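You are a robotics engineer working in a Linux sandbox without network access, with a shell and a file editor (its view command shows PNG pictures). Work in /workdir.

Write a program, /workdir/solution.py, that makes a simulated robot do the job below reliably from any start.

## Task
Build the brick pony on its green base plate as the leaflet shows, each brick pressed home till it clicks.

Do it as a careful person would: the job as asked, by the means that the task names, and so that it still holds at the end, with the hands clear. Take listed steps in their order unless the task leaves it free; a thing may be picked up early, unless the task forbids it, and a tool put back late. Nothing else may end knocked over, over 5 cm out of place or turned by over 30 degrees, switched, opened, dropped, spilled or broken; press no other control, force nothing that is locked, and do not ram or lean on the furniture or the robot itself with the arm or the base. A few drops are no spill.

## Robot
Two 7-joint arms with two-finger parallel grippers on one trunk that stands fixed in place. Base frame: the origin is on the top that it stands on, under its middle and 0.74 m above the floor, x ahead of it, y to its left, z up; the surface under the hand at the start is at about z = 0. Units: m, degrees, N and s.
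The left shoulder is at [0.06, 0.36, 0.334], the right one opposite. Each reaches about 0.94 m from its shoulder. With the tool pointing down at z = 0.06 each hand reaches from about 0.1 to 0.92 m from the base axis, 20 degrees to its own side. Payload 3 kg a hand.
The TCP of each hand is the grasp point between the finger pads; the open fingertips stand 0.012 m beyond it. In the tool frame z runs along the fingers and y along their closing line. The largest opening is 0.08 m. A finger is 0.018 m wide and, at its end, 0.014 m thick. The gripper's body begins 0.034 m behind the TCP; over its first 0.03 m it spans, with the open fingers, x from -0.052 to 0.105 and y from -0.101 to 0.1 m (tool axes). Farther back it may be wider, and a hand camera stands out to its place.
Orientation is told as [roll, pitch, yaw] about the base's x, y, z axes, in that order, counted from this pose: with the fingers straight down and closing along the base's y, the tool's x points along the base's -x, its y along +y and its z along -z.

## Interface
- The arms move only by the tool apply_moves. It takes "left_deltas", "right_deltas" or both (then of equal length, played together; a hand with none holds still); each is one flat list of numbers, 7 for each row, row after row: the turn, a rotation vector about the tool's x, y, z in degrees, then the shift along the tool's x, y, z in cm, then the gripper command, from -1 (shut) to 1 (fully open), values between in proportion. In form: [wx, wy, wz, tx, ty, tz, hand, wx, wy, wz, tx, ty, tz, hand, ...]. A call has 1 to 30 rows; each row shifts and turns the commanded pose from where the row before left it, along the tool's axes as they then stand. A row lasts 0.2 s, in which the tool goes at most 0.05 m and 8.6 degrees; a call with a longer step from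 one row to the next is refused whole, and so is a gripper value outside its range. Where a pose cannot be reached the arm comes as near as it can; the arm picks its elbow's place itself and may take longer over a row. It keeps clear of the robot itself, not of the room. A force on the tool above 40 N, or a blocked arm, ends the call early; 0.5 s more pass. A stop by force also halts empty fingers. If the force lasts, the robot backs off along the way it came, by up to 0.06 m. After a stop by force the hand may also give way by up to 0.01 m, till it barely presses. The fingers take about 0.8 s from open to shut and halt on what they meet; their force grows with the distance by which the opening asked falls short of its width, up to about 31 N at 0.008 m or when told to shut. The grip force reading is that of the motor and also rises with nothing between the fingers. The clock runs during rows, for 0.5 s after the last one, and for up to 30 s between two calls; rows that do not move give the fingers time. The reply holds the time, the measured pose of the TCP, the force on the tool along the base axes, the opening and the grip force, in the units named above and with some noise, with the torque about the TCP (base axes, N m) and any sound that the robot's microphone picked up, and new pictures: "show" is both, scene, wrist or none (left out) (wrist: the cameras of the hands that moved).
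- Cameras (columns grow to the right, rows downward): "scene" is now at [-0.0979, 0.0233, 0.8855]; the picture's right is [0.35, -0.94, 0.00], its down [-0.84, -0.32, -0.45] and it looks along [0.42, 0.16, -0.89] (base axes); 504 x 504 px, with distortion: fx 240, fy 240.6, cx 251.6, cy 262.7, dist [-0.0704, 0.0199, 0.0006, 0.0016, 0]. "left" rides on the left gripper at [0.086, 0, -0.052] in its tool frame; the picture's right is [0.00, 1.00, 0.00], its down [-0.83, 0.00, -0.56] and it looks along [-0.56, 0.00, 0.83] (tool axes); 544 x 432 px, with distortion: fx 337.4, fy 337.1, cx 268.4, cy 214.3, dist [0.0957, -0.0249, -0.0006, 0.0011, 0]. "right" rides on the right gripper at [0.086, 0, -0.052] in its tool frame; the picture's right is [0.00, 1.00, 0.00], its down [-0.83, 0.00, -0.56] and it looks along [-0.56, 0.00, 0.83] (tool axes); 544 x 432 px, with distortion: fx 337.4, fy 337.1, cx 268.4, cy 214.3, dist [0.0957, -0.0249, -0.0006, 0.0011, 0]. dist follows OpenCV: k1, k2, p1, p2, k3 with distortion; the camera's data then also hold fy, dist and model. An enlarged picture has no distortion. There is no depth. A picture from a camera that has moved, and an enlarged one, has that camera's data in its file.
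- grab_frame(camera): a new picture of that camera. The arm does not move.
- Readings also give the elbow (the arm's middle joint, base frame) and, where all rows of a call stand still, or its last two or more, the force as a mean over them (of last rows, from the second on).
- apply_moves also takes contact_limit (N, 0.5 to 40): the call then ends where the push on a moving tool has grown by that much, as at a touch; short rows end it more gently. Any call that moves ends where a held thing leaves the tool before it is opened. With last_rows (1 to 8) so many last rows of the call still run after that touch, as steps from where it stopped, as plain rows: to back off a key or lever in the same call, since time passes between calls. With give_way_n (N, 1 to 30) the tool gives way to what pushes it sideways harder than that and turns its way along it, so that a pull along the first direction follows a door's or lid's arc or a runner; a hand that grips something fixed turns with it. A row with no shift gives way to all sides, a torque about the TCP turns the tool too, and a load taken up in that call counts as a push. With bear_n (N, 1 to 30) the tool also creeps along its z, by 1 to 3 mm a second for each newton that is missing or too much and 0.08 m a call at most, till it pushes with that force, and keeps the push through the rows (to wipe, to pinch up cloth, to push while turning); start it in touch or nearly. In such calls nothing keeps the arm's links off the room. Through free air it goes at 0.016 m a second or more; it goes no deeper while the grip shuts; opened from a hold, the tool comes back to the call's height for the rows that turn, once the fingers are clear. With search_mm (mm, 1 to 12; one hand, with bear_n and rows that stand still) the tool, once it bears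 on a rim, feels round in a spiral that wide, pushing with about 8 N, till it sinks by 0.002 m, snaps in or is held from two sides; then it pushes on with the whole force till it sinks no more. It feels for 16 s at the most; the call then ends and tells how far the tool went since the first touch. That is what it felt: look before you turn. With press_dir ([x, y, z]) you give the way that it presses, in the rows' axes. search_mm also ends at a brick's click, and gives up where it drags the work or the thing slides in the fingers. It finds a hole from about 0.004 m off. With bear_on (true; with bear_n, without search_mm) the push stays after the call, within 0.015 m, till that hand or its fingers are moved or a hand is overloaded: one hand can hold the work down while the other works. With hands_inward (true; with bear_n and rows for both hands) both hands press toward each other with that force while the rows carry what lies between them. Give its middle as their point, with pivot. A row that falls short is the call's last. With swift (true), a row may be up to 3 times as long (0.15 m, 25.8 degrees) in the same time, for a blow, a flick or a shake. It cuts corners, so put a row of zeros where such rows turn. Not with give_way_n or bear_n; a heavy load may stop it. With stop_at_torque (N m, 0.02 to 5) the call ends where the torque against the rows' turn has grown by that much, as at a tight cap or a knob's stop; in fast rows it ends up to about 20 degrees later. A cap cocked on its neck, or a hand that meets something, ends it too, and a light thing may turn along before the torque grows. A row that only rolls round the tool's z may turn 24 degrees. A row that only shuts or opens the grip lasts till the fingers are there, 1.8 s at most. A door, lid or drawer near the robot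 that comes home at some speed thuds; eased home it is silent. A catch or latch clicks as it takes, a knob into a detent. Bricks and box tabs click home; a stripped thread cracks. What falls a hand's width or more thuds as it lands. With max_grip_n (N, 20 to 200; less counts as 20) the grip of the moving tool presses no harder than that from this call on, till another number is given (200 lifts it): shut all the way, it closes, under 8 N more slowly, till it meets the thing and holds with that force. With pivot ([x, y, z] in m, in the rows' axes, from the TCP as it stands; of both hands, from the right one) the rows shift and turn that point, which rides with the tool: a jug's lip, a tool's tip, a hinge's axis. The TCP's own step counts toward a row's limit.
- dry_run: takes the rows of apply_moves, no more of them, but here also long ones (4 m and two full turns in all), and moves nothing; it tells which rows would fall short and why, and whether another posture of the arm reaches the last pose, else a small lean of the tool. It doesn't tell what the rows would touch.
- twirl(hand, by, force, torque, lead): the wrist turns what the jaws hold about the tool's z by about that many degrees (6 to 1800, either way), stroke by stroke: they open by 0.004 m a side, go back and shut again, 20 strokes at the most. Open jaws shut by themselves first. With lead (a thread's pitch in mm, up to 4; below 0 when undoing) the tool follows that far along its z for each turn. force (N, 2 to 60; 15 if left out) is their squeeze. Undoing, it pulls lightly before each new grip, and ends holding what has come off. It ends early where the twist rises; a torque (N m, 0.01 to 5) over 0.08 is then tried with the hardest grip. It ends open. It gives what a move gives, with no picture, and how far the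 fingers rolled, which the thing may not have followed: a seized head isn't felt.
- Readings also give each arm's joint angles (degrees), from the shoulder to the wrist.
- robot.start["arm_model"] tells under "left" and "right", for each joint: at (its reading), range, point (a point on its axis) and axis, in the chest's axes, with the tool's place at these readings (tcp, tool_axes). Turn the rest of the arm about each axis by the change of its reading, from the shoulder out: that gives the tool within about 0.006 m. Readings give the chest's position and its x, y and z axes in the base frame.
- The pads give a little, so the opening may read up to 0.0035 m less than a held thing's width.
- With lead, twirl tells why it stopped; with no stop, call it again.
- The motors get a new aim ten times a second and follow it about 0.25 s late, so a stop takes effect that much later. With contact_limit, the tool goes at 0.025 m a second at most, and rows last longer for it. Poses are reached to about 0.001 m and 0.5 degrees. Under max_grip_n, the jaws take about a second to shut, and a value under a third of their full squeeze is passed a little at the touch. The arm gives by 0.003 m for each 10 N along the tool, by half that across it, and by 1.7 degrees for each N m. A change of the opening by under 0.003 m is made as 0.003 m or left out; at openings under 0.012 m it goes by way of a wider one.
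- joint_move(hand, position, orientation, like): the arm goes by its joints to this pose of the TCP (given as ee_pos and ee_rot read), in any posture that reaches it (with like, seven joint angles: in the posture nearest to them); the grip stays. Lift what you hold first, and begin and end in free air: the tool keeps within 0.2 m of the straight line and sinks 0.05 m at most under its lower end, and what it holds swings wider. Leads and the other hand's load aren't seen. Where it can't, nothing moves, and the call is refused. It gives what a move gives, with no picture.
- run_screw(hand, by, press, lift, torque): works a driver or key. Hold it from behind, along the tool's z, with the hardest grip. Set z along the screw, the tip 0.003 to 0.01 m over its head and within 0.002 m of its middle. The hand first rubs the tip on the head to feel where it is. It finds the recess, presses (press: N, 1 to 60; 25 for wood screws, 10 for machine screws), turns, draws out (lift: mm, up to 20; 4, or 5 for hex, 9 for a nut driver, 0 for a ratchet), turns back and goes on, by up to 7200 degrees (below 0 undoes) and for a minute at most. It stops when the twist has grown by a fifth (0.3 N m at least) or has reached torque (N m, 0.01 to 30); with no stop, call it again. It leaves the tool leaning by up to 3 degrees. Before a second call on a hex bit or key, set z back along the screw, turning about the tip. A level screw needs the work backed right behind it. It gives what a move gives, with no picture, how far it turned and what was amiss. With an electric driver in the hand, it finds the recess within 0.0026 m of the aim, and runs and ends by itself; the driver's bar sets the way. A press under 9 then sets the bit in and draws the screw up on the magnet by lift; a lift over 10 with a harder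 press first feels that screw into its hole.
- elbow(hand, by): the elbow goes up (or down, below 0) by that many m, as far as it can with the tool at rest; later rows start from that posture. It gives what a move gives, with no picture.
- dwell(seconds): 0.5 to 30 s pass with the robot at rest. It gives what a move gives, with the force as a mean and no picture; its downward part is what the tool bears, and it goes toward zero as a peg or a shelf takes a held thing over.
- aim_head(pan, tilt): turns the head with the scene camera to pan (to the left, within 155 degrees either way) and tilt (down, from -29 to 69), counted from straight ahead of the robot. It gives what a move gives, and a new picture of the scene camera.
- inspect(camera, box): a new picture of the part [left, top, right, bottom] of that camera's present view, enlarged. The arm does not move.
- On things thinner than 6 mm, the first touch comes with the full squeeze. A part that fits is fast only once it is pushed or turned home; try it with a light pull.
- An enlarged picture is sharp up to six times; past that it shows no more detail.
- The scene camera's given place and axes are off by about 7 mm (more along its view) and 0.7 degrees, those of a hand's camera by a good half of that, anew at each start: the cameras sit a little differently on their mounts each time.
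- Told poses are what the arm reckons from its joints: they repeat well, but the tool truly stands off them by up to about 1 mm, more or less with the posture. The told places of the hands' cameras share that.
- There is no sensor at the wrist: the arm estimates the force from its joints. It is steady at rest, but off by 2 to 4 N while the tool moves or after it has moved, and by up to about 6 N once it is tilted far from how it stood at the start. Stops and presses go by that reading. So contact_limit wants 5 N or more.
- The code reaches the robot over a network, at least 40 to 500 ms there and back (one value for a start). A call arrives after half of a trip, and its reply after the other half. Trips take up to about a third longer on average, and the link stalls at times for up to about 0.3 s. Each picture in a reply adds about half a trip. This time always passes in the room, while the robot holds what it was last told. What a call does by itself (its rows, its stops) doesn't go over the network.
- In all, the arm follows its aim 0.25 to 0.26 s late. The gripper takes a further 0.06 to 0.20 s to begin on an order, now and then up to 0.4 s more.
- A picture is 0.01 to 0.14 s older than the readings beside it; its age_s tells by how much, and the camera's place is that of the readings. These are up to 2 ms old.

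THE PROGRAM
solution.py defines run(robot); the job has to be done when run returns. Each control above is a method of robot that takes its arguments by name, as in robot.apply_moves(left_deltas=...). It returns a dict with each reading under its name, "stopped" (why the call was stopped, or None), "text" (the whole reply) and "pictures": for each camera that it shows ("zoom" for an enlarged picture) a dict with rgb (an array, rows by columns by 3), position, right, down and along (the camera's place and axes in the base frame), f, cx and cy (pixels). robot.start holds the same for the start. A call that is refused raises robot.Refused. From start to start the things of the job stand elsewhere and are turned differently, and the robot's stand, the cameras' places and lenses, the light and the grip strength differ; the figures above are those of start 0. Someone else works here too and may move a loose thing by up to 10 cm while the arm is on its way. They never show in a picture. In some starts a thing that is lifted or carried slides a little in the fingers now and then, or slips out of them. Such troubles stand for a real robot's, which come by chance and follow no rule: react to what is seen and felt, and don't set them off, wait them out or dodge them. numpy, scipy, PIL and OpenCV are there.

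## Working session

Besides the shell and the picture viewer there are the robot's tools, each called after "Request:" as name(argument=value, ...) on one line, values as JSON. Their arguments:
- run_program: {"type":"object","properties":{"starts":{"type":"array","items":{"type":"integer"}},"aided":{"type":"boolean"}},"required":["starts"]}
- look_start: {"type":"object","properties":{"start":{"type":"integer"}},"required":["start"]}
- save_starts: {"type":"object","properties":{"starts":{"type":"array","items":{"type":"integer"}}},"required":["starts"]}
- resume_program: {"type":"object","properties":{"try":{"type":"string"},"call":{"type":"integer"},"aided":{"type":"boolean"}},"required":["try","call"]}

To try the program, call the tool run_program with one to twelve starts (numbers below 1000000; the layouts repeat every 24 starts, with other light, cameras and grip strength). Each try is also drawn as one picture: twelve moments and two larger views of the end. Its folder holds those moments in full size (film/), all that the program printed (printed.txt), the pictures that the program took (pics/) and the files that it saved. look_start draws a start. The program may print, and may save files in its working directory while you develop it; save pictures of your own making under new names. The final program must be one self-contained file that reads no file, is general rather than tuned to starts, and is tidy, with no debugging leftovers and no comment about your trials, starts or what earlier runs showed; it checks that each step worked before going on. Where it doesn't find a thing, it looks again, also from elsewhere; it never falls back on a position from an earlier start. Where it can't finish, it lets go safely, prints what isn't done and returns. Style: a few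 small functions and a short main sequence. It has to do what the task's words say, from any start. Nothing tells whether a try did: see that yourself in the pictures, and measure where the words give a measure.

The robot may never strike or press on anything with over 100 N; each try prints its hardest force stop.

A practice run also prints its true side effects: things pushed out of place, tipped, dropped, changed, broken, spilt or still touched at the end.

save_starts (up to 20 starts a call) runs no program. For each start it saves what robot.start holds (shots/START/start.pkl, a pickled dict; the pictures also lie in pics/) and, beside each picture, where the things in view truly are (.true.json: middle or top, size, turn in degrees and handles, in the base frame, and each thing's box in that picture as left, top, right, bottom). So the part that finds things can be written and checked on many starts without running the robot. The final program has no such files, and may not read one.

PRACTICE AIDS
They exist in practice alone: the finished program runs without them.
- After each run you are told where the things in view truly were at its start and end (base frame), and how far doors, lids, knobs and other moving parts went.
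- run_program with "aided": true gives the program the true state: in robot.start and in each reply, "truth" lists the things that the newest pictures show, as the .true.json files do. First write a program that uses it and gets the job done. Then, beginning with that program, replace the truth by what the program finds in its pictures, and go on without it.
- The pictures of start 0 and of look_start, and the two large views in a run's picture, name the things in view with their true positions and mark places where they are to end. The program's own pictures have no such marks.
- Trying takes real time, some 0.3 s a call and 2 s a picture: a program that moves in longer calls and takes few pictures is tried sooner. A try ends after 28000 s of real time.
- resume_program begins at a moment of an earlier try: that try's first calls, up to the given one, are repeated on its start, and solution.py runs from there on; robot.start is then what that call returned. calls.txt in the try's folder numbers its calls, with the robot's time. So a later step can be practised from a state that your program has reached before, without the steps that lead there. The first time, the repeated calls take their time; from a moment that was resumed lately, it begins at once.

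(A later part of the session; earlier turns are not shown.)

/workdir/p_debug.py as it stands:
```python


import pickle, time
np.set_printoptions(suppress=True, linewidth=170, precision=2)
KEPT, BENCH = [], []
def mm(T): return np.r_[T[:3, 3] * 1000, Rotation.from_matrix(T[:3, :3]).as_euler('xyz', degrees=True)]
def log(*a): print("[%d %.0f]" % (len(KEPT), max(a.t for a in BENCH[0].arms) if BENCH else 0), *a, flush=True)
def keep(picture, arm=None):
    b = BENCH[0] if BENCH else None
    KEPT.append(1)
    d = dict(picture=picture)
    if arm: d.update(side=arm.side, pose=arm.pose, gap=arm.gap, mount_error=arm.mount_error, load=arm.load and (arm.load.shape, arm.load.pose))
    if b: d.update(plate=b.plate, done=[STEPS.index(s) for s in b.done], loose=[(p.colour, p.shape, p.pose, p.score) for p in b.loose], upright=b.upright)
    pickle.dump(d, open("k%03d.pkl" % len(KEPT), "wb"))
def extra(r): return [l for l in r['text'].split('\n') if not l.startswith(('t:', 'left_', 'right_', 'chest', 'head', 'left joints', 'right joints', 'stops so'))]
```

```bash
cd /workdir && ls && cat build.sh && cat p_vision.py p_find.py
```

```text
build.sh
dbg.py
det.pkl
e1.py
e2.py
e3.py
exp_common.py
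fake.py
finger.pkl
kin.py
layouts.pkl
leaf.pkl
maps.py
mot.py
p_arm.py
p_bench.py
p_debug.py
p_find.py
p_leaf.py
p_look.py
p_plan.py
p_task.py
p_vision.py
pics
rect.py
runs
shots
show.py
solution.py
start0
t1.py
t10.py
t11.py
t12.py
t13.py
t14.py
t15.py
t16.py
t17.py
t18.py
t19.py
t2.py
t20.py
t21.py
t3.py
t4.py
t5.py
t6.py
t7.py
t8.py
t9.py
tools.py
v
cat p_vision.py p_find.py p_leaf.py p_arm.py p_plan.py p_bench.py p_debug.py p_look.py p_task.py > solution.py
import contextlib
import itertools
import re
from collections import Counter, defaultdict, namedtuple
from dataclasses import dataclass, replace

import cv2
import numpy as np
from scipy.optimize import least_squares
from scipy.spatial.transform import Rotation

PITCH, BRICK, FLAT = 0.016, 0.0192, 0.0064
STUD_H, STUD_R, HOLE_R, PLAY, LIP = 0.0041, 0.00466, 0.00285, 0.0002, 0.0068

Shape = namedtuple("Shape", "form nx ny height")
Model = namedtuple("Model", "points tangents solids")


def pose(position=(0, 0, 0), yaw=0.0, pitch=0.0, roll=0.0):
    T = np.eye(4)
    T[:3, :3] = Rotation.from_euler("xyz", [roll, pitch, yaw], degrees=True).as_matrix()
    T[:3, 3] = position
    return T


def nudge(step):
    """The pose of a shift (m) and a rotation vector (rad)."""
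    T = pose(step[:3])
    T[:3, :3] = Rotation.from_rotvec(step[3:]).as_matrix()
    return T


def twist(T):
    return np.r_[T[:3, 3], Rotation.from_matrix(T[:3, :3]).as_rotvec()]


def apply(T, points):
    return np.asarray(points) @ T[:3, :3].T + T[:3, 3]


def yaw_of(T):
    return np.degrees(np.arctan2(T[1, 0], T[0, 0]))


inv, norm = np.linalg.inv, np.linalg.norm


def circle(centre, radius, count):
    a = (np.arange(count) + 0.5) * 2 * np.pi / count
    out = np.c_[np.cos(a), np.sin(a), 0 * a]
    return np.asarray(centre) + radius * out, np.cross([0, 0, 1], out)


def segment(a, b, spacing=0.002):
    a, b = np.asarray(a, float), np.asarray(b, float)
    count = max(1, int(norm(b - a) / spacing))
    along = (np.arange(count)[:, None] + 1) / (count + 1)
    return a + along * (b - a), np.tile((b - a) / norm(b - a), (count, 1))


def prism(centre, hx, hy, height, round_=False):
    """An upright convex solid as 18 planes (normal, offset); inside is where all are negative."""
    a = np.arange(16) * np.pi / 8
    normals = np.r_[np.c_[np.cos(a), np.sin(a), 0 * a], [[0, 0, 1], [0, 0, -1]]]
    reach = np.full(16, hx) if round_ else hx * abs(np.cos(a)) + hy * abs(np.sin(a))
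    return np.c_[normals, -np.r_[reach, height, 0] - normals @ centre]


def studs(shape):
    columns = {"tile": 0, "slope": 1}.get(shape.form, shape.nx)
    return [np.array([(i - (shape.nx - 1) / 2) * PITCH, (j - (shape.ny - 1) / 2) * PITCH, shape.height])
            for i in range(columns) for j in range(shape.ny)]


def shape_model(shape):
    hx, hy, h = shape.nx * PITCH / 2 - PLAY, shape.ny * PITCH / 2 - PLAY, shape.height
    solids = [prism(np.zeros(3), hx, hy, h, shape.form == "round")]
    if shape.form == "round":
        edges = [circle((0, 0, z), hx, 24 * shape.nx) for z in (0, h)]
    else:
        side = [(-hx, 0), (hx, 0), (hx, h), (-hx, h)]
        if shape.form == "slope":
            side[2:3] = [(hx, LIP), (0, h)]
            solids[0][2] = np.array([h - LIP, 0, hx, -hx * h]) / np.hypot(h - LIP, hx)
        edges = [segment((x, -hy, z), (x, hy, z)) for x, z in side]
        edges += [segment((a[0], y, a[1]), (b[0], y, b[1]))
                  for a, b in zip(side, side[1:] + side[:1]) for y in (-hy, hy)]
    for foot in studs(shape):
        edges += [circle(foot + [0, 0, STUD_H], radius, 12) for radius in (STUD_R, HOLE_R)]
        solids.append(prism(foot, STUD_R, STUD_R, STUD_H, True))
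    return Model(*(np.concatenate(part) for part in zip(*edges)), np.array(solids))


def moved(model, T):
    return Model(apply(T, model.points), model.tangents @ T[:3, :3].T, model.solids @ inv(T))


def joined(models):
    return Model(*(np.concatenate(part) for part in zip(*models)))


def in_sight(points, eye, solids):
    """Which of the points no solid hides from the eye."""
    seen = np.ones(len(points), bool)
    points = np.c_[points, np.ones(len(points))]
    for planes in solids:
        start, end = points @ planes.T + 0.0002, planes @ np.r_[eye, 1] + 0.0002
        cut = start / (start - end + 1e-12)
        enter, leave = np.where(start > end, cut, 0).max(1), np.where(start < end, cut, 1).min(1)
        seen &= enter >= leave
    return seen


def camera_of(picture):
    camera = pose(picture["position"])
    camera[:3, :3] = Rotation.from_matrix(np.c_[picture["right"], picture["down"], picture["along"]]).as_matrix()
    return camera


class View:
    """A picture with its camera, and the strength and direction of its edges."""

    def __init__(self, picture, mount_error=np.eye(4), blockers=()):
        self.camera, self.rgb, self.blockers = camera_of(picture) @ mount_error, picture["rgb"], list(blockers)
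        self.K = np.array([[picture["f"], 0, picture["cx"]], [0, picture.get("fy", picture["f"]), picture["cy"]], [0, 0, 1]])
        self.dist = np.array(picture.get("dist", np.zeros(5)), float)
        self.smooth = cv2.GaussianBlur(self.rgb.astype(np.float32), (0, 0), 0.7) + 12
        gx, gy = (cv2.Scharr(np.log(self.smooth), cv2.CV_32F, *axis) / 32 for axis in ((1, 0), (0, 1)))
        xx, yy, xy = (gx * gx).sum(2), (gy * gy).sum(2), (gx * gy).sum(2)
        self.grain = 2.5 * np.sqrt(np.percentile(xx + yy, 40))
        self.field = np.dstack([xx - yy, 2 * xy]) / (xx + yy + self.grain ** 2)[..., None]

    def project(self, points):
        x, y, z = np.moveaxis(apply(inv(self.camera), points), -1, 0)
        x, y = (np.clip(c / np.maximum(z, 1e-3), -1.3, 1.3) for c in (x, y))
        k1, k2, p1, p2, k3 = self.dist
        r = x * x + y * y
        gain = 1 + r * (k1 + r * (k2 + r * k3))
        bent = np.stack([x * gain + 2 * p1 * x * y + p2 * (r + 2 * x * x), y * gain + 2 * p2 * x * y + p1 * (r + 2 * y * y)], -1)
        return bent * np.diag(self.K)[:2] + self.K[:2, 2]

    def back(self, pixels, z):
        """Where the rays through these pixels meet the level z."""
        flat = cv2.undistortPoints(np.array(pixels, float).reshape(-1, 1, 2), self.K, self.dist)[:, 0]
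        rays = np.c_[flat, np.ones(len(flat))] @ self.camera[:3, :3].T
        return self.camera[:3, 3] + rays * (z - self.camera[2, 3]) / rays[:, 2:]

    def inside(self, pixels, margin=3):
        return ((pixels > margin) & (pixels < np.array(self.rgb.shape[1::-1]) - 1 - margin)).all(-1)

    def edges(self, model, T):
        """The pixels of a model's edge points and the edges' normals there."""
        at = self.project(apply(T, model.points))
        along = self.project(apply(T, model.points + 1e-4 * model.tangents)) - at
        return at, along[:, ::-1] * [1, -1] / (norm(along, axis=1, keepdims=True) + 1e-12)

    def scale(self, point):
        """Pixels for each metre at that point."""
        return self.K[0, 0] / norm(point - self.camera[:3, 3])


def evidence(field, at, normals):
    """From -1 to 1: how well the picture shows an edge with that normal at each pixel."""
    nx, ny = normals.T
    return (sample(field, at) * np.c_[nx * nx - ny * ny, 2 * nx * ny]).sum(-1) if len(nx) else np.zeros(at.shape[:-1])


def sample(image, pixels):
    pixels = np.asarray(pixels, np.float32)
    flat = pixels.reshape(-1, pixels.shape[-2], 2)
    values = cv2.remap(image, flat, None, cv2.INTER_LINEAR, borderMode=cv2.BORDER_REPLICATE)
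    return values.reshape(pixels.shape[:-1] + image.shape[2:])


def visible(view, model, T, blockers=()):
    """The part of a model's edges that the view can show. Blockers are solids in the base frame."""
    keep = view.inside(view.project(apply(T, model.points)))
    solids = list(model.solids) + [planes @ T for planes in [*blockers, *view.blockers]]
    keep[keep] = in_sight(model.points[keep], apply(inv(T), view.camera[:3, 3]), solids)
    return Model(model.points[keep], model.tangents[keep], model.solids)


def nearest_edges(view, at, normals, reach):
    """The distance to the likeliest edge along each normal, and a weight for it."""
    steps = np.arange(-np.ceil(reach) - 1, np.ceil(reach) + 1.1, 0.5)
    profile = sample(view.smooth, at[:, None] + steps[:, None] * normals[:, None])
    profile /= profile.mean(1, keepdims=True)
    slope = norm(profile[:, 2:] - profile[:, :-2], axis=2)
    before, peak, after = slope[:, :-2], slope[:, 1:-1], slope[:, 2:]
    strength = peak / (peak + 2 * view.grain) * (peak >= before) * (peak > after) * (peak > 0.7 * view.grain)
    best = np.arange(len(at)), (strength * np.exp(-(steps[2:-2] / reach) ** 2)).argmax(1)
    vertex = 0.25 * (after - before) / np.maximum(2 * peak - before - after, 1e-9)
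    return steps[2:-2][best[1]] + np.clip(vertex[best], -0.5, 0.5), strength[best]


ON_TABLE = np.array([1, 1, 1e-7, 1e-7, 1e-7, 10])


def fit(view, model, T, slack=ON_TABLE, reach=(4, 3, 2, 2, 1.5, 1.5)):
    """Refine the pose T of a model's visible edges. Slack is how far each of its six numbers may be off."""
    change = np.zeros(6)
    for pixels in reach if len(model.points) > 5 else ():
        at, normals = view.edges(model, T @ nudge(change))
        miss, weight = nearest_edges(view, at, normals, pixels)
        J = np.stack([((view.project(apply(T @ nudge(change + 1e-5 * e), model.points)) - at) * normals).sum(1) / 1e-5
                      for e in np.eye(6)], 1)
        step = np.zeros(6)
        for softness in (1, 0.5, 0.35):
            w = weight / (1 + ((miss - J @ step) / (softness * pixels)) ** 2) ** 2
            step = np.linalg.solve(J.T * w @ J + np.diag(1 / slack ** 2), J.T * w @ miss - change / slack ** 2)
        change += step
    return T @ nudge(change)


def support(view, model, T):
    """The evidence for each of a model's visible edge points."""
    return evidence(view.field, *view.edges(model, T))


def search(view, model, T, radius, turns=(0,), blockers=(), step=0.001):
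    """The best pose among level shifts and turns of T."""
    line = np.arange(-round(radius / step), round(radius / step) + 1) * step
    grid = np.array([shift for shift in itertools.product(line, line) if norm(shift) <= radius + 1e-9])
    field = cv2.GaussianBlur(view.field, (0, 0), max(0.5, 0.5 * step * view.scale(T[:3, 3])))
    best = (-np.inf, T)
    for turn in turns:
        turned = T @ pose(yaw=turn)
        seen = visible(view, model, turned, blockers)
        at, normals = view.edges(seen, turned)
        points = apply(turned, seen.points)
        drift = np.stack([view.project(points + shift) - at for shift in 1e-3 * np.eye(3)[:2]]) / 1e-3
        scores = (evidence(field, at + np.tensordot(grid, drift, 1), normals) - 0.15).sum(1)
        if scores.max() > best[0]:
            best = (scores.max(), pose(np.r_[grid[scores.argmax()], 0]) @ turned)
    return best[1]


def settle(view, model, T, slack=ON_TABLE, blockers=()):
    """Fit a pose that is right within about a millimetre; gives it with the evidence for its edges."""
    wide = max(2.0, 0.0012 * view.scale(T[:3, 3]))
    seen = visible(view, model, T, blockers)
    T = fit(view, seen, T, slack, np.geomspace(wide, max(1.3, 0.4 * wide), 6))
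    return T, support(view, seen, T)


def track(view, model, guesses, radius, turns=(0,), slack=ON_TABLE, blockers=()):
    """Look for a model round each guess, till one fits well; gives the best pose and the share of its edges that show."""
    best = None, 0
    for T in guesses:
        T = search(view, model, T, radius, turns, blockers, max(0.0007, radius / 16))
        T, votes = settle(view, model, settle(view, model, T, slack, blockers)[0], slack, blockers)
        if len(votes) > 15 and votes.mean() > best[1]:
            best = T, votes.mean()
        if best[1] > 0.75:
            break
    return best


# ---------------------------------------------------------------- finding the pieces

SHAPES = {"2x2": Shape("box", 2, 2, BRICK), "2x3": Shape("box", 3, 2, BRICK), "2x6": Shape("box", 6, 2, BRICK),
          "1x2": Shape("box", 1, 2, BRICK), "slope": Shape("slope", 2, 2, BRICK), "plate": Shape("box", 2, 2, FLAT),
          "tile": Shape("tile", 2, 2, FLAT), "round": Shape("round", 2, 2, BRICK), "peg": Shape("round", 1, 1, BRICK),
          "base": Shape("box", 10, 6, FLAT)}
MODELS = {name: shape_model(shape) for name, shape in SHAPES.items()}
KINDS = {"white": ("2x2", "2x3", "2x6", "1x2", "slope", "peg"), "pink": ("slope", "plate"), "blue": ("2x2",),
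         "brown": ("2x2",), "red": ("round",), "orange": ("round",), "yellow": ("tile",), "green": ("base",)}
# Logarithms of red over green, blue over green and brightness, each against the wood around.
TINTS = [("wood", 0, 0, 0), ("wood", -0.02, 0.03, -0.55), ("wood", 0.1, -0.12, 0.2), ("white", -0.15, 0.2, 0.2),
         ("white", -0.15, 0.2, -0.25), ("pink", 0.27, 0.4, 0), ("blue", -0.54, 0.8, -0.7), ("brown", 0.12, 0.06, -0.85),
         ("red", 0.82, 0.19, -0.8), ("orange", 0.49, -0.45, -0.5), ("yellow", 0.14, -0.9, -0.35),
         ("green", -0.8, -0.1, -0.7), ("green", -0.45, 0.0, -0.3)]


@dataclass(eq=False)
class Found:
    colour: str
    shape: str
    pose: np.ndarray
    score: float


def symmetry(shape):
    """The least turn, in degrees, that leaves a shape as it was."""
    return 360 if shape.form == "slope" else 90 if shape.nx == shape.ny else 180


def tint(log):
    red, green, blue = np.moveaxis(log, -1, 0)
    return np.stack([red - green, blue - green, log.mean(-1)], -1)


def colour_map(view):
    """The name of the colour at each pixel."""
    small = cv2.resize(view.rgb, None, fx=0.25, fy=0.25, interpolation=cv2.INTER_AREA)
    red, blue, light = np.moveaxis(tint(np.log(small + 12.0)), -1, 0)
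    wood = (red - blue > 0.03) & (abs(red - 0.08) < 0.22) & (blue > -0.6)
    if wood.any():
        wood &= light > np.median(light[wood]) - 0.5
        small[~wood] = np.median(small[wood], 0)
    around = cv2.resize(cv2.medianBlur(small, 35), view.rgb.shape[1::-1])
    seen = tint(np.log(cv2.blur(view.smooth, (3, 3)) / (around + np.float32(12))))
    far = [(((seen - np.float32(known[1:])) * np.float32([1, 1, 0.3])) ** 2).sum(-1) for known in TINTS]
    return np.array([known[0] for known in TINTS])[np.argmin(far, 0)]


def outline(view, name, T):
    mask = np.zeros(view.rgb.shape[:2], np.uint8)
    hull = cv2.convexHull(view.project(apply(T, MODELS[name].points)).round().astype(np.int32))
    return cv2.fillConvexPoly(mask, hull, 1) > 0


def identify(view, colour, blob, blockers=()):
    """The piece of that colour that best explains a blob of pixels, or None."""
    pixels, best = np.argwhere(blob)[:, ::-1], None
    for name in KINDS[colour]:
        shape, model = SHAPES[name], MODELS[name]
        spread = view.back(pixels[::7], 0.6 * shape.height)
        T = pose(np.r_[spread.mean(0)[:2], 0])
        if not 0.25 < len(pixels) / max(1, outline(view, name, T).sum()) < 2.8:
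            continue
        turns = np.arange(0, 1 if name == "peg" else symmetry(shape), 18 / max(shape.nx, shape.ny))
        T = search(view, model, T, 0.018 if name == "base" else 0.009, turns, blockers, 0.0015)
        T, votes = settle(view, model, settle(view, model, T, ON_TABLE, blockers)[0], ON_TABLE, blockers)
        shown = outline(view, name, T)
        whole = view.inside(view.project(apply(T, model.points))).mean()
        if whole < 0.85 or len(votes) < 25 or votes.mean() < 0.5 or blob[shown].mean() < 0.4:
            continue
        score = (votes - 0.4).sum() * (blob & shown).sum() / (blob | shown).sum()
        if best is None or score > best.score:
            best = Found(colour, name, T, score)
    return best


def blind_parts(view):
    """The pixels at the rim of a picture and those that the fingers cover."""
    height, width = view.rgb.shape[:2]
    pixels = np.stack(np.meshgrid(np.arange(2, width, 4), np.arange(2, height, 4)), -1)
    hidden = ~in_sight(view.back(pixels, 0), view.camera[:3, 3], view.blockers).reshape(pixels.shape[:2])
    blind = cv2.resize(hidden.astype(np.uint8), (width, height), interpolation=cv2.INTER_NEAREST)
    blind[[0, -1]] = blind[:, [0, -1]] = 1
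    return cv2.dilate(blind, np.ones((5, 5))) > 0


def detect(view, wanted=KINDS, blockers=()):
    """The pieces of the wanted colours that stand on the table in this view."""
    colours, blind, found = colour_map(view), blind_parts(view), []
    for colour in wanted:
        mask = cv2.morphologyEx((colours == colour).astype(np.uint8), cv2.MORPH_CLOSE, np.ones((3, 3)))
        count, labels, stats, _ = cv2.connectedComponentsWithStats(cv2.morphologyEx(mask, cv2.MORPH_OPEN, np.ones((4, 4))))
        for i in range(1, count):
            blob = labels == i
            if stats[i, cv2.CC_STAT_AREA] > 50 and (colour == "green" or not blind[blob].any()):
                around = (cv2.dilate(blob.astype(np.uint8), np.ones((25, 25))) > 0) & ~blob
                if np.mean(colours[around] == "wood") > 0.15:
                    found.append(identify(view, colour, blob, blockers))
    return [piece for piece in found if piece]
```

```bash
cd /workdir && cat p_leaf.py p_arm.py p_plan.py
```

```text
def leaflet_model():
    """The folded card: its foot lies along y, and its page leans back towards x."""
    half, (back, high), deep = 0.21, 0.297 * np.array([0.515, 0.857]), 0.19
    corners = [(0, -half, 0), (0, half, 0), (back, half, high), (back, -half, high)]
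    edges = [segment(a, b, 0.008) for a, b in zip(corners, corners[1:] + corners[:1])]
    solid = prism(np.array([deep / 2, 0, 0]), deep / 2, half, high)
    solid[8] = [-high / 0.297, 0, back / 0.297, 0]
    return Model(*(np.concatenate(part) for part in zip(*edges)), solid[None])


LEAFLET = leaflet_model()


def find_leaflet(view):
    seeds = [pose((x, y, 0)) for x in (0.47, 0.55, 0.63) for y in np.arange(-0.48, 0.5, 0.08)]
    rough = [search(view, LEAFLET, T, 0.058, range(-24, 25, 3), step=0.007) for T in seeds]
    fine = [search(view, LEAFLET, T, 0.008, (-1.5, -0.75, 0, 0.75, 1.5), step=0.002) for T in rough]
    return max(fine, key=lambda T: support(view, visible(view, LEAFLET, T), T).sum())


# ---------------------------------------------------------------- the arms
# A hand's frame is the one its readings tell: z runs up the fingers, y across them, and the camera rides at -x.

TO_TOOL = np.array([-1, 1, -1])
STILL = [0.0] * 6


class Trouble(Exception):
    """Something did not go as planned; the step is planned anew."""


def row(change):
    return [*np.degrees(change[3:]) * TO_TOOL, *change[:3] * 100 * TO_TOOL]


class Chain:
    """The kinematics of one arm, for many postures at once."""

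    def __init__(self, start, side):
        model = start["arm_model"][side]
        axes, chest = np.array(start["chest axes"]), np.array(start["chest position"])
        self.zero, self.limits = np.radians(model["at"]), np.radians(model["range"]).T
        self.points, self.axes = model["point"] @ axes + chest, model["axis"] @ axes
        self.hand = pose(model["tcp"] @ axes + chest)
        self.hand[:3, :3] = Rotation.from_matrix((model["tool_axes"] @ axes).T * TO_TOOL).as_matrix()

    def forward(self, joints):
        """The hand's poses, and a point on each joint's axis with that axis."""
        R, shift, points, axes = np.eye(3)[None], np.zeros((len(joints), 3)), [], []
        for point, axis, turn in zip(self.points, self.axes, (joints - self.zero).T[..., None, None]):
            points.append(R @ point + shift)
            cross = np.cross(np.eye(3), axis / norm(axis))
            R = R @ (np.eye(3) + np.sin(turn) * cross + (1 - np.cos(turn)) * (cross @ cross))
            axes.append(R @ axis)
            shift = points[-1] - R @ point
        hands = np.tile(np.eye(4), (len(joints), 1, 1))
        hands[:, :3, :3], hands[:, :3, 3] = R, shift
        return hands @ self.hand, np.stack(points, 1), np.stack(axes, 1)

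    def solve(self, goals, joints, rounds=20):
        """Postures near these that bring the hand to the goals, and by how much each misses."""
        for _ in range(rounds):
            hands, points, axes = self.forward(joints)
            turn = np.cross(hands[:, :3, :3], goals[..., :3, :3], axis=-2).sum(-1) / 2
            miss = np.c_[goals[..., :3, 3] - hands[:, :3, 3], 0.3 * turn]
            J = np.concatenate([np.cross(axes, hands[:, None, :3, 3] - points), 0.3 * axes], 2)
            step = (J @ np.linalg.solve(J.transpose(0, 2, 1) @ J + 1e-4 * np.eye(6), miss[..., None]))[..., 0]
            joints = np.clip(joints + step / np.maximum(1, abs(step).max(1, keepdims=True) / 0.4),
                             self.limits[0] + 0.08, self.limits[1] - 0.08)
        return joints, abs(hands - goals).max((1, 2))


class Arm:
    def __init__(self, robot, side, sounds):
        self.robot, self.side, self.sounds, self.chain = robot, side, sounds, Chain(robot.start, side)
        self.sign = 1 if side == "left" else -1
        self.read(robot.start)
        self.opening, self.load, self.parked = self.gap, None, False
        self.mount_error = np.eye(4)

    def read(self, reply):
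        told = {key[len(self.side) + 1:]: value for key, value in reply.items() if key.startswith(self.side)}
        self.pose, self.joints = pose(told["ee_pos"], *told["ee_rot"][::-1]), np.radians(told["joint angles"])
        self.gap, self.force = told["finger_gap"], np.array(told.get("mean force", told["force"]))
        self.sounds.update(re.findall("click|pop", "".join(re.findall("heard:.*", reply["text"]))))
        self.t = reply["t"]  #DBG
        if reply["stopped"] or "heard" in reply["text"]: log("told", extra(reply))
        return reply

    def bearing(self, points):
        """The direction from the shoulder, in degrees."""
        x, y, _ = (points - self.chain.points[0]).T
        return np.degrees(np.arctan2(y, x))

    def natural(self, hands, swing=0):
        """Rough postures for these poses of the hand, with the elbow up or swung to a side."""
        bearing = self.bearing(hands[:, :3, 3] + 0.2 * hands[:, :3, 2])
        yaw = np.degrees(np.arctan2(-hands[:, 0, 1], hands[:, 1, 1]))
        joints = np.tile([swing, 25.0, -swing, 130, 0, 30, 0], (len(hands), 1))
        joints[:, 0] -= self.sign * bearing
        joints[:, 6] = (self.sign * (yaw - bearing) + 225) % 360 - 225
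        return np.radians(joints)

    def rows(self, way, stride=0.04):
        """The rows that lead from the present pose through these poses. Near the table the hand sinks slowly."""
        rows = []
        for start, goal in zip([self.pose] + list(way), way):
            change = twist(inv(start) @ goal)
            sink = (start[2, 3] - goal[2, 3]) * (goal[2, 3] < 0.24)
            count = int(np.ceil(max(1, norm(change[:3]) / stride, np.degrees(norm(change[3:])) / 8, sink / 0.009)))
            rows += [row(twist(inv(nudge(change * i / count)) @ nudge(change * (i + 1) / count))) for i in range(count)]
        return rows

    def deltas(self, rows):
        return {self.side + "_deltas": [float(value) for each in rows for value in [*each, min(self.opening / 0.04 - 1, 1)]]}

    def send(self, rows, **options):
        for first in range(0, len(rows), 30):
            reply = self.read(self.robot.apply_moves(**self.deltas(rows[first:first + 30]), **options))
            if reply["stopped"]:
                break
        return reply

    def can_follow(self, way):
        rows = [row(twist(inv(a) @ b)) for a, b in zip([self.pose] + list(way), way)]
        text = self.robot.dry_run(**self.deltas(rows))["text"]
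        if "fall short" in text: log("dry", text[:250])
        return "fall short" not in text

    def move(self, *way, stride=0.04):
        """Go through these poses and come to rest at the last."""
        stopped = self.send(self.rows(way, stride) + [STILL])["stopped"]
        miss = twist(inv(self.pose) @ way[-1])
        if stopped or norm(miss[:3]) > 0.005 or norm(miss[3:]) > 0.04:
            raise Trouble(f"the {self.side} hand did not get to its place: {stopped}")

    def shift(self, offset, turn=0.0):
        """Shift the hand's aim along the base axes and turn it about the upright, leaving its tilt alone."""
        return self.send([row(np.r_[offset @ self.pose[:3, :3], np.radians(turn) * self.pose[2, :3]]), STILL])

    def grip(self, opening):
        self.opening = opening
        self.send([STILL])

    def jump(self, goal, joints):
        angles = Rotation.from_matrix(goal[:3, :3]).as_euler("xyz", degrees=True)
        try:
            self.read(self.robot.joint_move(hand=self.side, position=goal[:3, 3].tolist(), orientation=angles.tolist(),
                                            like=np.degrees(joints).tolist()))
        except self.robot.Refused as refusal:
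            raise Trouble(refusal)

    def look(self):
        picture, = self.robot.grab_frame(camera=self.side)["pictures"].values()
        parts = [prism(np.array([0, sign * (self.gap / 2 + y), z]), 0.0105, half, height) @ inv(self.pose)
                 for sign in (-1, 1) for y, z, half, height in ((0.0075, -0.013, 0.0075, 0.022), (0.018, 0.005, 0.012, 0.035))]
        keep(picture, self)  #DBG
        return View(picture, self.mount_error, parts)


# ---------------------------------------------------------------- the leaflet's steps

@dataclass(eq=False)
class Step:
    colour: str
    shape: str
    slot: np.ndarray
    hold: float


def step(colour, shape, column, row, level, turn=0, hold=0.0):
    """Column and row are those of the piece's middle; hold shifts the grip along it, over the studs that take it."""
    return Step(colour, shape, pose(((column - 4.5) * PITCH, (row - 2.5) * PITCH, FLAT + level * BRICK), turn), hold)


STEPS = [step("red", "round", 0.5, 4.5, 0), step("orange", "round", 8.5, 0.5, 0),
         step("brown", "2x2", 2.5, 2.5, 0), step("brown", "2x2", 6.5, 2.5, 0),
         step("white", "2x2", 2.5, 2.5, 1), step("white", "2x2", 6.5, 2.5, 1),
         step("white", "2x6", 4.5, 2.5, 2),
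         step("white", "2x3", 2, 2.5, 3, hold=0.007), step("blue", "2x2", 4.5, 2.5, 3), step("white", "2x2", 6.5, 2.5, 3),
         step("pink", "slope", 0.5, 2.5, 4, 180, -0.006), step("yellow", "tile", 4.5, 2.5, 4), step("white", "2x2", 6.5, 2.5, 4),
         step("white", "2x3", 7, 2.5, 5, hold=-0.007),
         step("white", "1x2", 7, 2.5, 6), step("pink", "slope", 5.5, 2.5, 6, 180, -0.006), step("white", "slope", 8.5, 2.5, 6, 0, -0.006),
         step("pink", "plate", 6.5, 2.5, 7),
         step("white", "peg", 7, 2, 7 + 1 / 3), step("white", "peg", 7, 3, 7 + 1 / 3)]


# ---------------------------------------------------------------- reach and clearance

def post(x, y, radius, height):
    return prism(np.array([x, y, 0]), radius, radius, height, True)


# Balls (x, y, z, radius) that cover the hand: its body, the camera, the box across from it and the flange.
HAND = np.array([(0, y, z, 0.021) for y in np.linspace(-0.083, 0.083, 7) for z in (0.054, 0.088)]
                + [(x, y, 0.038, 0.004) for x in (-0.014, 0.014) for y in np.linspace(-0.095, 0.095, 11)]
                + [(-0.096, 0, 0.066, 0.019), (-0.06, 0, 0.083, 0.012), (0.036, 0, 0.062, 0.021)]
                + [(0.05, y, z, 0.002) for y in (-0.016, 0, 0.016) for z in (0.046, 0.078)]
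                + [(0, 0, z, 0.047) for z in (0.14, 0.18, 0.22)] + [(0, y, 0.135, 0.028) for y in (-0.065, 0.075)])
FIXTURES = [post(0, 0, 0.05, 0.05), post(0, 0, 0.042, 0.13), post(0, 0, 0.022, 1.0)] + [
    solid for y in (-0.36, 0.36) for solid in (post(0.06, y, 0.06, 0.39), post(0.06, y, 0.072, 0.05),
                                               prism(np.array([-0.02, y, 0]), 0.075, 0.075, 0.1),
                                               prism(np.array([-0.015, y, 0]), 0.08, 0.095, 0.02))]
WALL = prism(np.array([1.0, 0, 0]), 0.28, 2, 2)
COLUMNS = [post(0.06, y, 0.1, 0.39) for y in (-0.36, 0.36)]


def fingers(opening):
    outline = [(0, -0.011), (0.007, -0.011), (0.013, -0.011), (0, 0), (0.014, 0), (0.016, 0.012), (0.025, 0.025)]
    return np.array([(x, sign * (opening / 2 + y), z, 0.001) for x in (-0.008, 0, 0.008) for sign in (-1, 1) for y, z in outline])


def placed(hands, balls):
    centres = balls[:, :3] @ hands[:, :3, :3].transpose(0, 2, 1) + hands[:, None, :3, 3]
    return np.dstack([centres, np.tile(balls[:, 3], (len(hands), 1))])


def room(balls, solids):
    """For each set of balls, the least gap to any of the solids."""
    gaps = np.ones(balls.shape[:2])
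    for planes in solids:
        gaps = np.minimum(gaps, (balls[..., :3] @ planes[:, :3].T + planes[:, 3]).max(2) - balls[..., 3])
    return gaps.min(1)


def apart(balls, others):
    gaps = norm(balls[:, :, None, :3] - others[:, None, :, :3], axis=3) - balls[:, :, None, 3] - others[:, None, :, 3]
    return gaps.min((1, 2))


def arm_balls(chain, joints):
    """Balls that cover the arm, from the shoulder (the first three) to the hand."""
    hands, points, axes = chain.forward(joints)
    shoulder, elbow, wrist = points[:, 1], points[:, 3], points[:, 5]
    centres = [shoulder + t * axes[:, 1] for t in (-0.065, 0, 0.065)] + [elbow + t * axes[:, 3] for t in (-0.055, 0.055)]
    centres += [shoulder + t * (points[:, 2] - shoulder) for t in (0.35, 0.7)]
    centres += [wrist + t * axes[:, 4] * np.sign(((elbow - wrist) * axes[:, 4]).sum(1))[:, None] for t in (0.3, 0.22, 0.14, 0.07)]
    centres += [wrist, wrist + 0.065 * axes[:, 5], wrist - 0.065 * axes[:, 5]]
    links = np.dstack([np.stack(centres, 1), np.full((len(joints), len(centres)), 0.055)])
    return np.concatenate([links, placed(hands, HAND)], 1)


def solid(shape, T):
    """A piece with its studs as one solid."""
    form, nx, ny, height = SHAPES[shape]
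    return prism(np.zeros(3), nx * PITCH / 2, ny * PITCH / 2, height + STUD_H * (form != "tile"), form == "round") @ inv(T)


def corners(shape, T):
    """Points on a piece's outline and its middle, as balls."""
    points = apply(T, np.r_[MODELS[shape].points[::4], [[0, 0, SHAPES[shape].height / 2]]])
    return np.c_[points, np.zeros(len(points))]
```

```bash
cd /workdir && cat p_bench.py p_debug.py p_look.py
```

```text
# ---------------------------------------------------------------- the bench and the ways across it

def backed(hands, distance=0.05):
    return hands @ pose((0, 0, distance))


def raised(hands, height):
    return pose((0, 0, height)) @ hands


class Bench:
    """What is known of the work: the leaflet, the plate, the steps done and the loose pieces."""

    def __init__(self, robot):
        self.robot, self.sounds, self.unclicked = robot, Counter(), 0
        self.arms = [Arm(robot, side, self.sounds) for side in ("left", "right")]
        self.upright = [WALL, prism(np.array([0.65, 0, 0]), 0.2, 0.9, 0.25)]
        self.plate, self.plate_known = None, False
        self.done, self.loose, self.failed, self.at_rest = [], [], [], {}
        for arm in self.arms:
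            parked = self.parking(arm)[None]
            self.at_rest[arm.sign] = arm_balls(arm.chain, arm.chain.solve(parked, arm.natural(parked))[0])

    def pony(self):
        return joined([MODELS["base"]] + [moved(MODELS[step.shape], step.slot) for step in self.done])

    def things(self, but=None, steps=None):
        """The solids of the loose pieces, the plate and the steps done, or those given."""
        parts = [(piece.shape, piece.pose) for piece in self.loose if piece is not but]
        if self.plate is not None:
            parts += [("base", self.plate)] + [(step.shape, self.plate @ step.slot) for step in steps or self.done]
        return [solid(*part) for part in parts]

    def parking(self, arm):
        return pose((0.15, arm.sign * 0.7, 0.38), arm.sign * 75)

    def slack(self, arm, joints, things, opening, load=np.zeros((0, 4))):
        """How much more room than it needs the arm has in each posture, with the other arm parked."""
        balls = arm_balls(arm.chain, joints)
        outer = np.concatenate([balls[:, 7:], placed(arm.chain.forward(joints)[0], np.r_[fingers(opening), load])], 1)
        return np.min([room(outer, FIXTURES) - 0.004, room(outer, self.upright) - 0.012, room(outer[:, 4:], things) - 0.002,
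                       room(balls[:, 7:], COLUMNS), apart(balls[:, 11:], balls[:, :3]) - 0.025,
                       np.sign((balls[..., 2] - balls[..., 3]).min(1) - 0.002), apart(balls, self.at_rest[-arm.sign]) - 0.05], 0)

    def reach(self, arm, hands, things=(), opening=0.04, back=(0.05, 0.02, 0)):
        """For each pose of the hand: the least slack on the way in to it, and the posture where that way begins."""
        best, postures = np.full(len(hands), -1.0), arm.natural(hands)
        for swing in (0, 35, -35):
            todo = np.flatnonzero(best < 0)
            if not len(todo):
                break
            seed = arm.natural(hands[todo], swing)
            joints, slack, way = seed, np.ones(len(todo)), []
            for distance in back:
                joints, miss = arm.chain.solve(backed(hands[todo], distance), joints, 8 if way else 20)
                easy = (miss < 0.001) & (abs(joints - seed)[:, [2, 4, 6]] < 1.1).all(1) & (joints[:, 3] > 0.75)
                slack[~easy] = -1
                if (slack >= 0).any():
                    slack[slack >= 0] = np.minimum(slack[slack >= 0], self.slack(arm, joints[slack >= 0], things, opening))
                way.append(joints)
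            best[todo], postures[todo] = slack * (0.5 if swing else 1), way[0]
        return best, postures

    def route(self, arm, joints, height):
        """Postures that rise to that height, swing over and come down to the given posture."""
        level = np.linspace(arm.joints, joints, int(np.clip(abs(joints - arm.joints).max() / 0.12, 4, 20)))
        hands = arm.chain.forward(level)[0]
        hands[:, 2, 3] = np.maximum(hands[:, 2, 3], height)
        hands[:, 0, 3] -= np.maximum(0, backed(hands, 0.25)[:, 0, 3] - 0.58)
        level = arm.chain.solve(hands, level)[0]
        return np.r_[np.linspace(arm.joints, level[0], 5)[1:], level, np.linspace(level[-1], joints, 5)]

    def travel(self, arm, goal, joints=None):
        """Take the hand to a pose, over whatever is in the way."""
        for other in self.arms:
            if other is not arm and not other.parked:
                self.park(other)
        self.fly(arm, goal, joints)

    def park(self, arm):
        self.fly(arm, self.parking(arm))
        arm.parked = True

    def fly(self, arm, goal, joints=None):
        if joints is None:
            joints = arm.chain.solve(goal[None], arm.natural(goal[None]))[0][0]
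        load = corners(arm.load.shape, arm.load.pose) if arm.load else np.zeros((0, 4))
        things, arm.parked = self.things(), False
        ends = self.slack(arm, np.array([arm.joints, joints]), things, arm.gap, load).min()
        swollen = [planes - [0, 0, 0, 0.015] for planes in things]
        routes = [self.route(arm, joints, height) for height in np.arange(0.07 if self.plate_known else 0.23, 0.36, 0.04)]
        slacks = [min(self.slack(arm, route, things, arm.gap, load).min(), self.slack(arm, route[4:-5], swollen, arm.gap, load).min())
                  for route in routes]
        route = routes[np.argmax(np.minimum(slacks, min(0.01, ends - 0.002)))]
        way = list(arm.chain.forward(route[:-1])[0]) + [goal]
        if max(slacks) < 0: log("fly", arm.side, mm(goal), "h", np.argmax(np.minimum(slacks, min(0.01, ends - 0.002))), "slack %.3f ends %.3f" % (max(slacks), ends))
        if not arm.can_follow(way):
            high = routes[-1][[3, -5]]
            start, end = arm.chain.forward(high)[0]
            arm.move(start)
            arm.jump(end, high[1])
            way = [goal]
        arm.move(*way)


import pickle, time
np.set_printoptions(suppress=True, linewidth=170, precision=2)
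KEPT, BENCH = [], []
def mm(T): return np.r_[T[:3, 3] * 1000, Rotation.from_matrix(T[:3, :3]).as_euler('xyz', degrees=True)]
def log(*a): print("[%d %.0f]" % (len(KEPT), max(a.t for a in BENCH[0].arms) if BENCH else 0), *a, flush=True)
def keep(picture, arm=None):
    b = BENCH[0] if BENCH else None
    KEPT.append(1)
    d = dict(picture=picture)
    if arm: d.update(side=arm.side, pose=arm.pose, gap=arm.gap, mount_error=arm.mount_error, load=arm.load and (arm.load.shape, arm.load.pose))
    if b: d.update(plate=b.plate, done=[STEPS.index(s) for s in b.done], loose=[(p.colour, p.shape, p.pose, p.score) for p in b.loose], upright=b.upright)
    pickle.dump(d, open("k%03d.pkl" % len(KEPT), "wb"))
def extra(r): return [l for l in r['text'].split('\n') if not l.startswith(('t:', 'left_', 'right_', 'chest', 'head', 'left joints', 'right joints', 'stops so'))]


# ---------------------------------------------------------------- looking

# Where each hand looks from: bearing, distance from its shoulder and lean, for the left arm.
OUTLOOKS = ((80, 0.31, 38), (32, 0.38, 36), (-8, 0.32, 40), (-36, 0.49, 34), (-66, 0.34, 38))
FREE = np.ones(6)
NEARLY_FLAT = np.array([1, 1, 0.002, 0.01, 0.01, 10])


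def outlooks(arm, attempt):
    """Poses from which a hand's camera sees its half of the table; each attempt has others."""
    turn, back = ((0, 0), (-18, 0.03), (16, -0.02), (-8, -0.04), (7, 0.06))[attempt % 5]
    foot = arm.chain.points[0] * [1, 1, 0]
    return [pose(foot, arm.sign * (bearing + turn)) @ pose((distance - back, 0, 0.27), 0, lean + 100 * back)
            for bearing, distance, lean in OUTLOOKS]


def look_from(bench, arm, hand):
    bench.travel(arm, hand)
    return arm.look()


def overlap(a, b):
    return min(room(corners(one.shape, one.pose)[None], [solid(two.shape, two.pose)])[0] for one, two in ((a, b), (b, a))) < -0.002


def merged(pieces):
    """Of sightings that cover each other, the best."""
    kept = []
    for piece in sorted(pieces, key=lambda piece: -piece.score):
        if not any(overlap(piece, other) for other in kept):
            kept.append(piece)
    return kept


def alike(piece):
    """The poses that a piece cannot be told from."""
    return [piece.pose @ pose(yaw=turn) for turn in range(0, 360, 30 if piece.shape == "peg" else symmetry(SHAPES[piece.shape]))]


def level(T):
    return pose(T[:3, 3] * [1, 1, 0], yaw_of(T))


def calibrate(bench, arm):
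    """Find how the hand's camera sits on its mount, from views of the plate from several sides."""
    model, sights = bench.pony(), []
    for turn, leans in ((-115, (0, 20, 35, -15)), (-30, (35, 45, 20, 0)), (30, (0, 15, 30, 45)), (115, (0, 20, 35, -15))):
        yaw = arm.bearing(bench.plate[:3, 3]) + turn
        hands = np.array([pose(bench.plate[:3, 3], yaw, lean) @ pose((-0.025, 0, 0.11)) for lean in leans])
        slack, joints = bench.reach(arm, hands, bench.things(), 0.08, (0,))
        if slack.max() > 0.01:
            bench.travel(arm, hands[np.argmax(slack > 0.01)], joints[np.argmax(slack > 0.01)])
            view = arm.look()
            T, shown = track(view, model, [raised(bench.plate, z) for z in (0, 0.004, -0.004, 0.008, -0.008)], 0.026, range(-4, 5, 2), FREE)
            log("calib", T is not None and mm(T), "%.2f" % shown)
            if shown > 0.68:
                sights.append((view.camera, inv(view.camera) @ T))

    def misses(x):
        plate = sights[0][0] @ sights[0][1] @ nudge(x[6:])
        fits = [twist(inv(plate) @ camera @ nudge(x[:6]) @ seen) / np.repeat([3e-4, 2e-3], 3) for camera, seen in sights]
        return np.r_[np.ravel(fits), x[:6] / np.repeat([0.004, 0.008], 3), plate[2, [0, 1, 3]] / [0.002, 0.002, 0.0005]]

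    if sights:
        x = least_squares(misses, np.zeros(12), x_scale=1e-3, loss="soft_l1", f_scale=2).x
        arm.mount_error = arm.mount_error @ nudge(x[:6])
        if len(sights) > 2:
            bench.plate = level(sights[0][0] @ sights[0][1] @ nudge(x[6:]))
        log("mount", arm.side, mm(arm.mount_error), mm(bench.plate), "%.1f" % abs(misses(x)).max())


def missing(bench):
    """The colours and shapes of the pieces still to be built in whose place is not known."""
    needed = Counter((step.colour, step.shape) for step in STEPS[len(bench.done):])
    return needed - Counter((piece.colour, piece.shape) for piece in bench.loose)


def note_plate(bench, view):
    """Take the plate's pose from a view, if it shows; of its two ways round, the one that the pony has."""
    for found in merged(detect(view, ["green"]))[:1]:
        ways = alike(found)
        if bench.plate is not None:
            ways.sort(key=lambda T: abs(yaw_of(inv(bench.plate) @ T)))
        same, flipped = (track(view, bench.pony(), [T], 0.003) for T in ways)
        T, shown = flipped if flipped[1] > same[1] + 0.04 else same
        log("plate seen", T is not None and mm(T), same[1], flipped[1])
        if shown > 0.55:
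            bench.plate, bench.plate_known = T, True


def note(bench, view):
    if not bench.plate_known:
        note_plate(bench, view)
    view.blockers += bench.things()[len(bench.loose):]
    bench.loose = merged(bench.loose + detect(view, [colour for colour in KINDS if colour != "green"]))


def look_round(bench, near, enough, arms):
    """Look over the table, beginning near that point, till enough is known."""
    for attempt in range(1, 5):
        views = [(arm, hand) for arm in arms for hand in outlooks(arm, attempt)]
        for arm, hand in sorted(views, key=lambda view: (view[0].parked, norm(view[1][:2, 3] - near[:2]))):
            if enough():
                return
            log("missing", dict(missing(bench)), bench.plate_known)
            note(bench, look_from(bench, arm, hand))


def find_missing(bench, near):
    look_round(bench, near, lambda: bench.plate_known and not missing(bench), bench.arms)


def survey(bench):
    """Find the leaflet, the plate and the loose pieces."""
    for arm in bench.arms:
        bench.park(arm)
    bench.robot.aim_head(pan=0, tilt=58)
    picture, = bench.robot.inspect(camera="scene", box=[100, 110, 404, 414])["pictures"].values()
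    keep(picture)  #DBG
    bench.upright = [WALL, *LEAFLET.solids @ inv(find_leaflet(View(picture)))]
    views = []
    for attempt in range(5):
        for arm in bench.arms:
            for hand in outlooks(arm, attempt):
                views.append((arm, look_from(bench, arm, hand)))
                if not bench.plate_known:
                    note_plate(bench, views[-1][1])
        if bench.plate_known:
            break
    else:
        raise Trouble("the base plate is nowhere to be seen")
    for arm in bench.arms[::-1]:
        calibrate(bench, arm)
    for arm, view in views:
        view.camera = view.camera @ arm.mount_error
        note(bench, view)
    find_missing(bench, np.array([0.3, 0.01]))
    log("loose", len(bench.loose), [(p.colour, p.shape, int(p.score)) for p in bench.loose])
```

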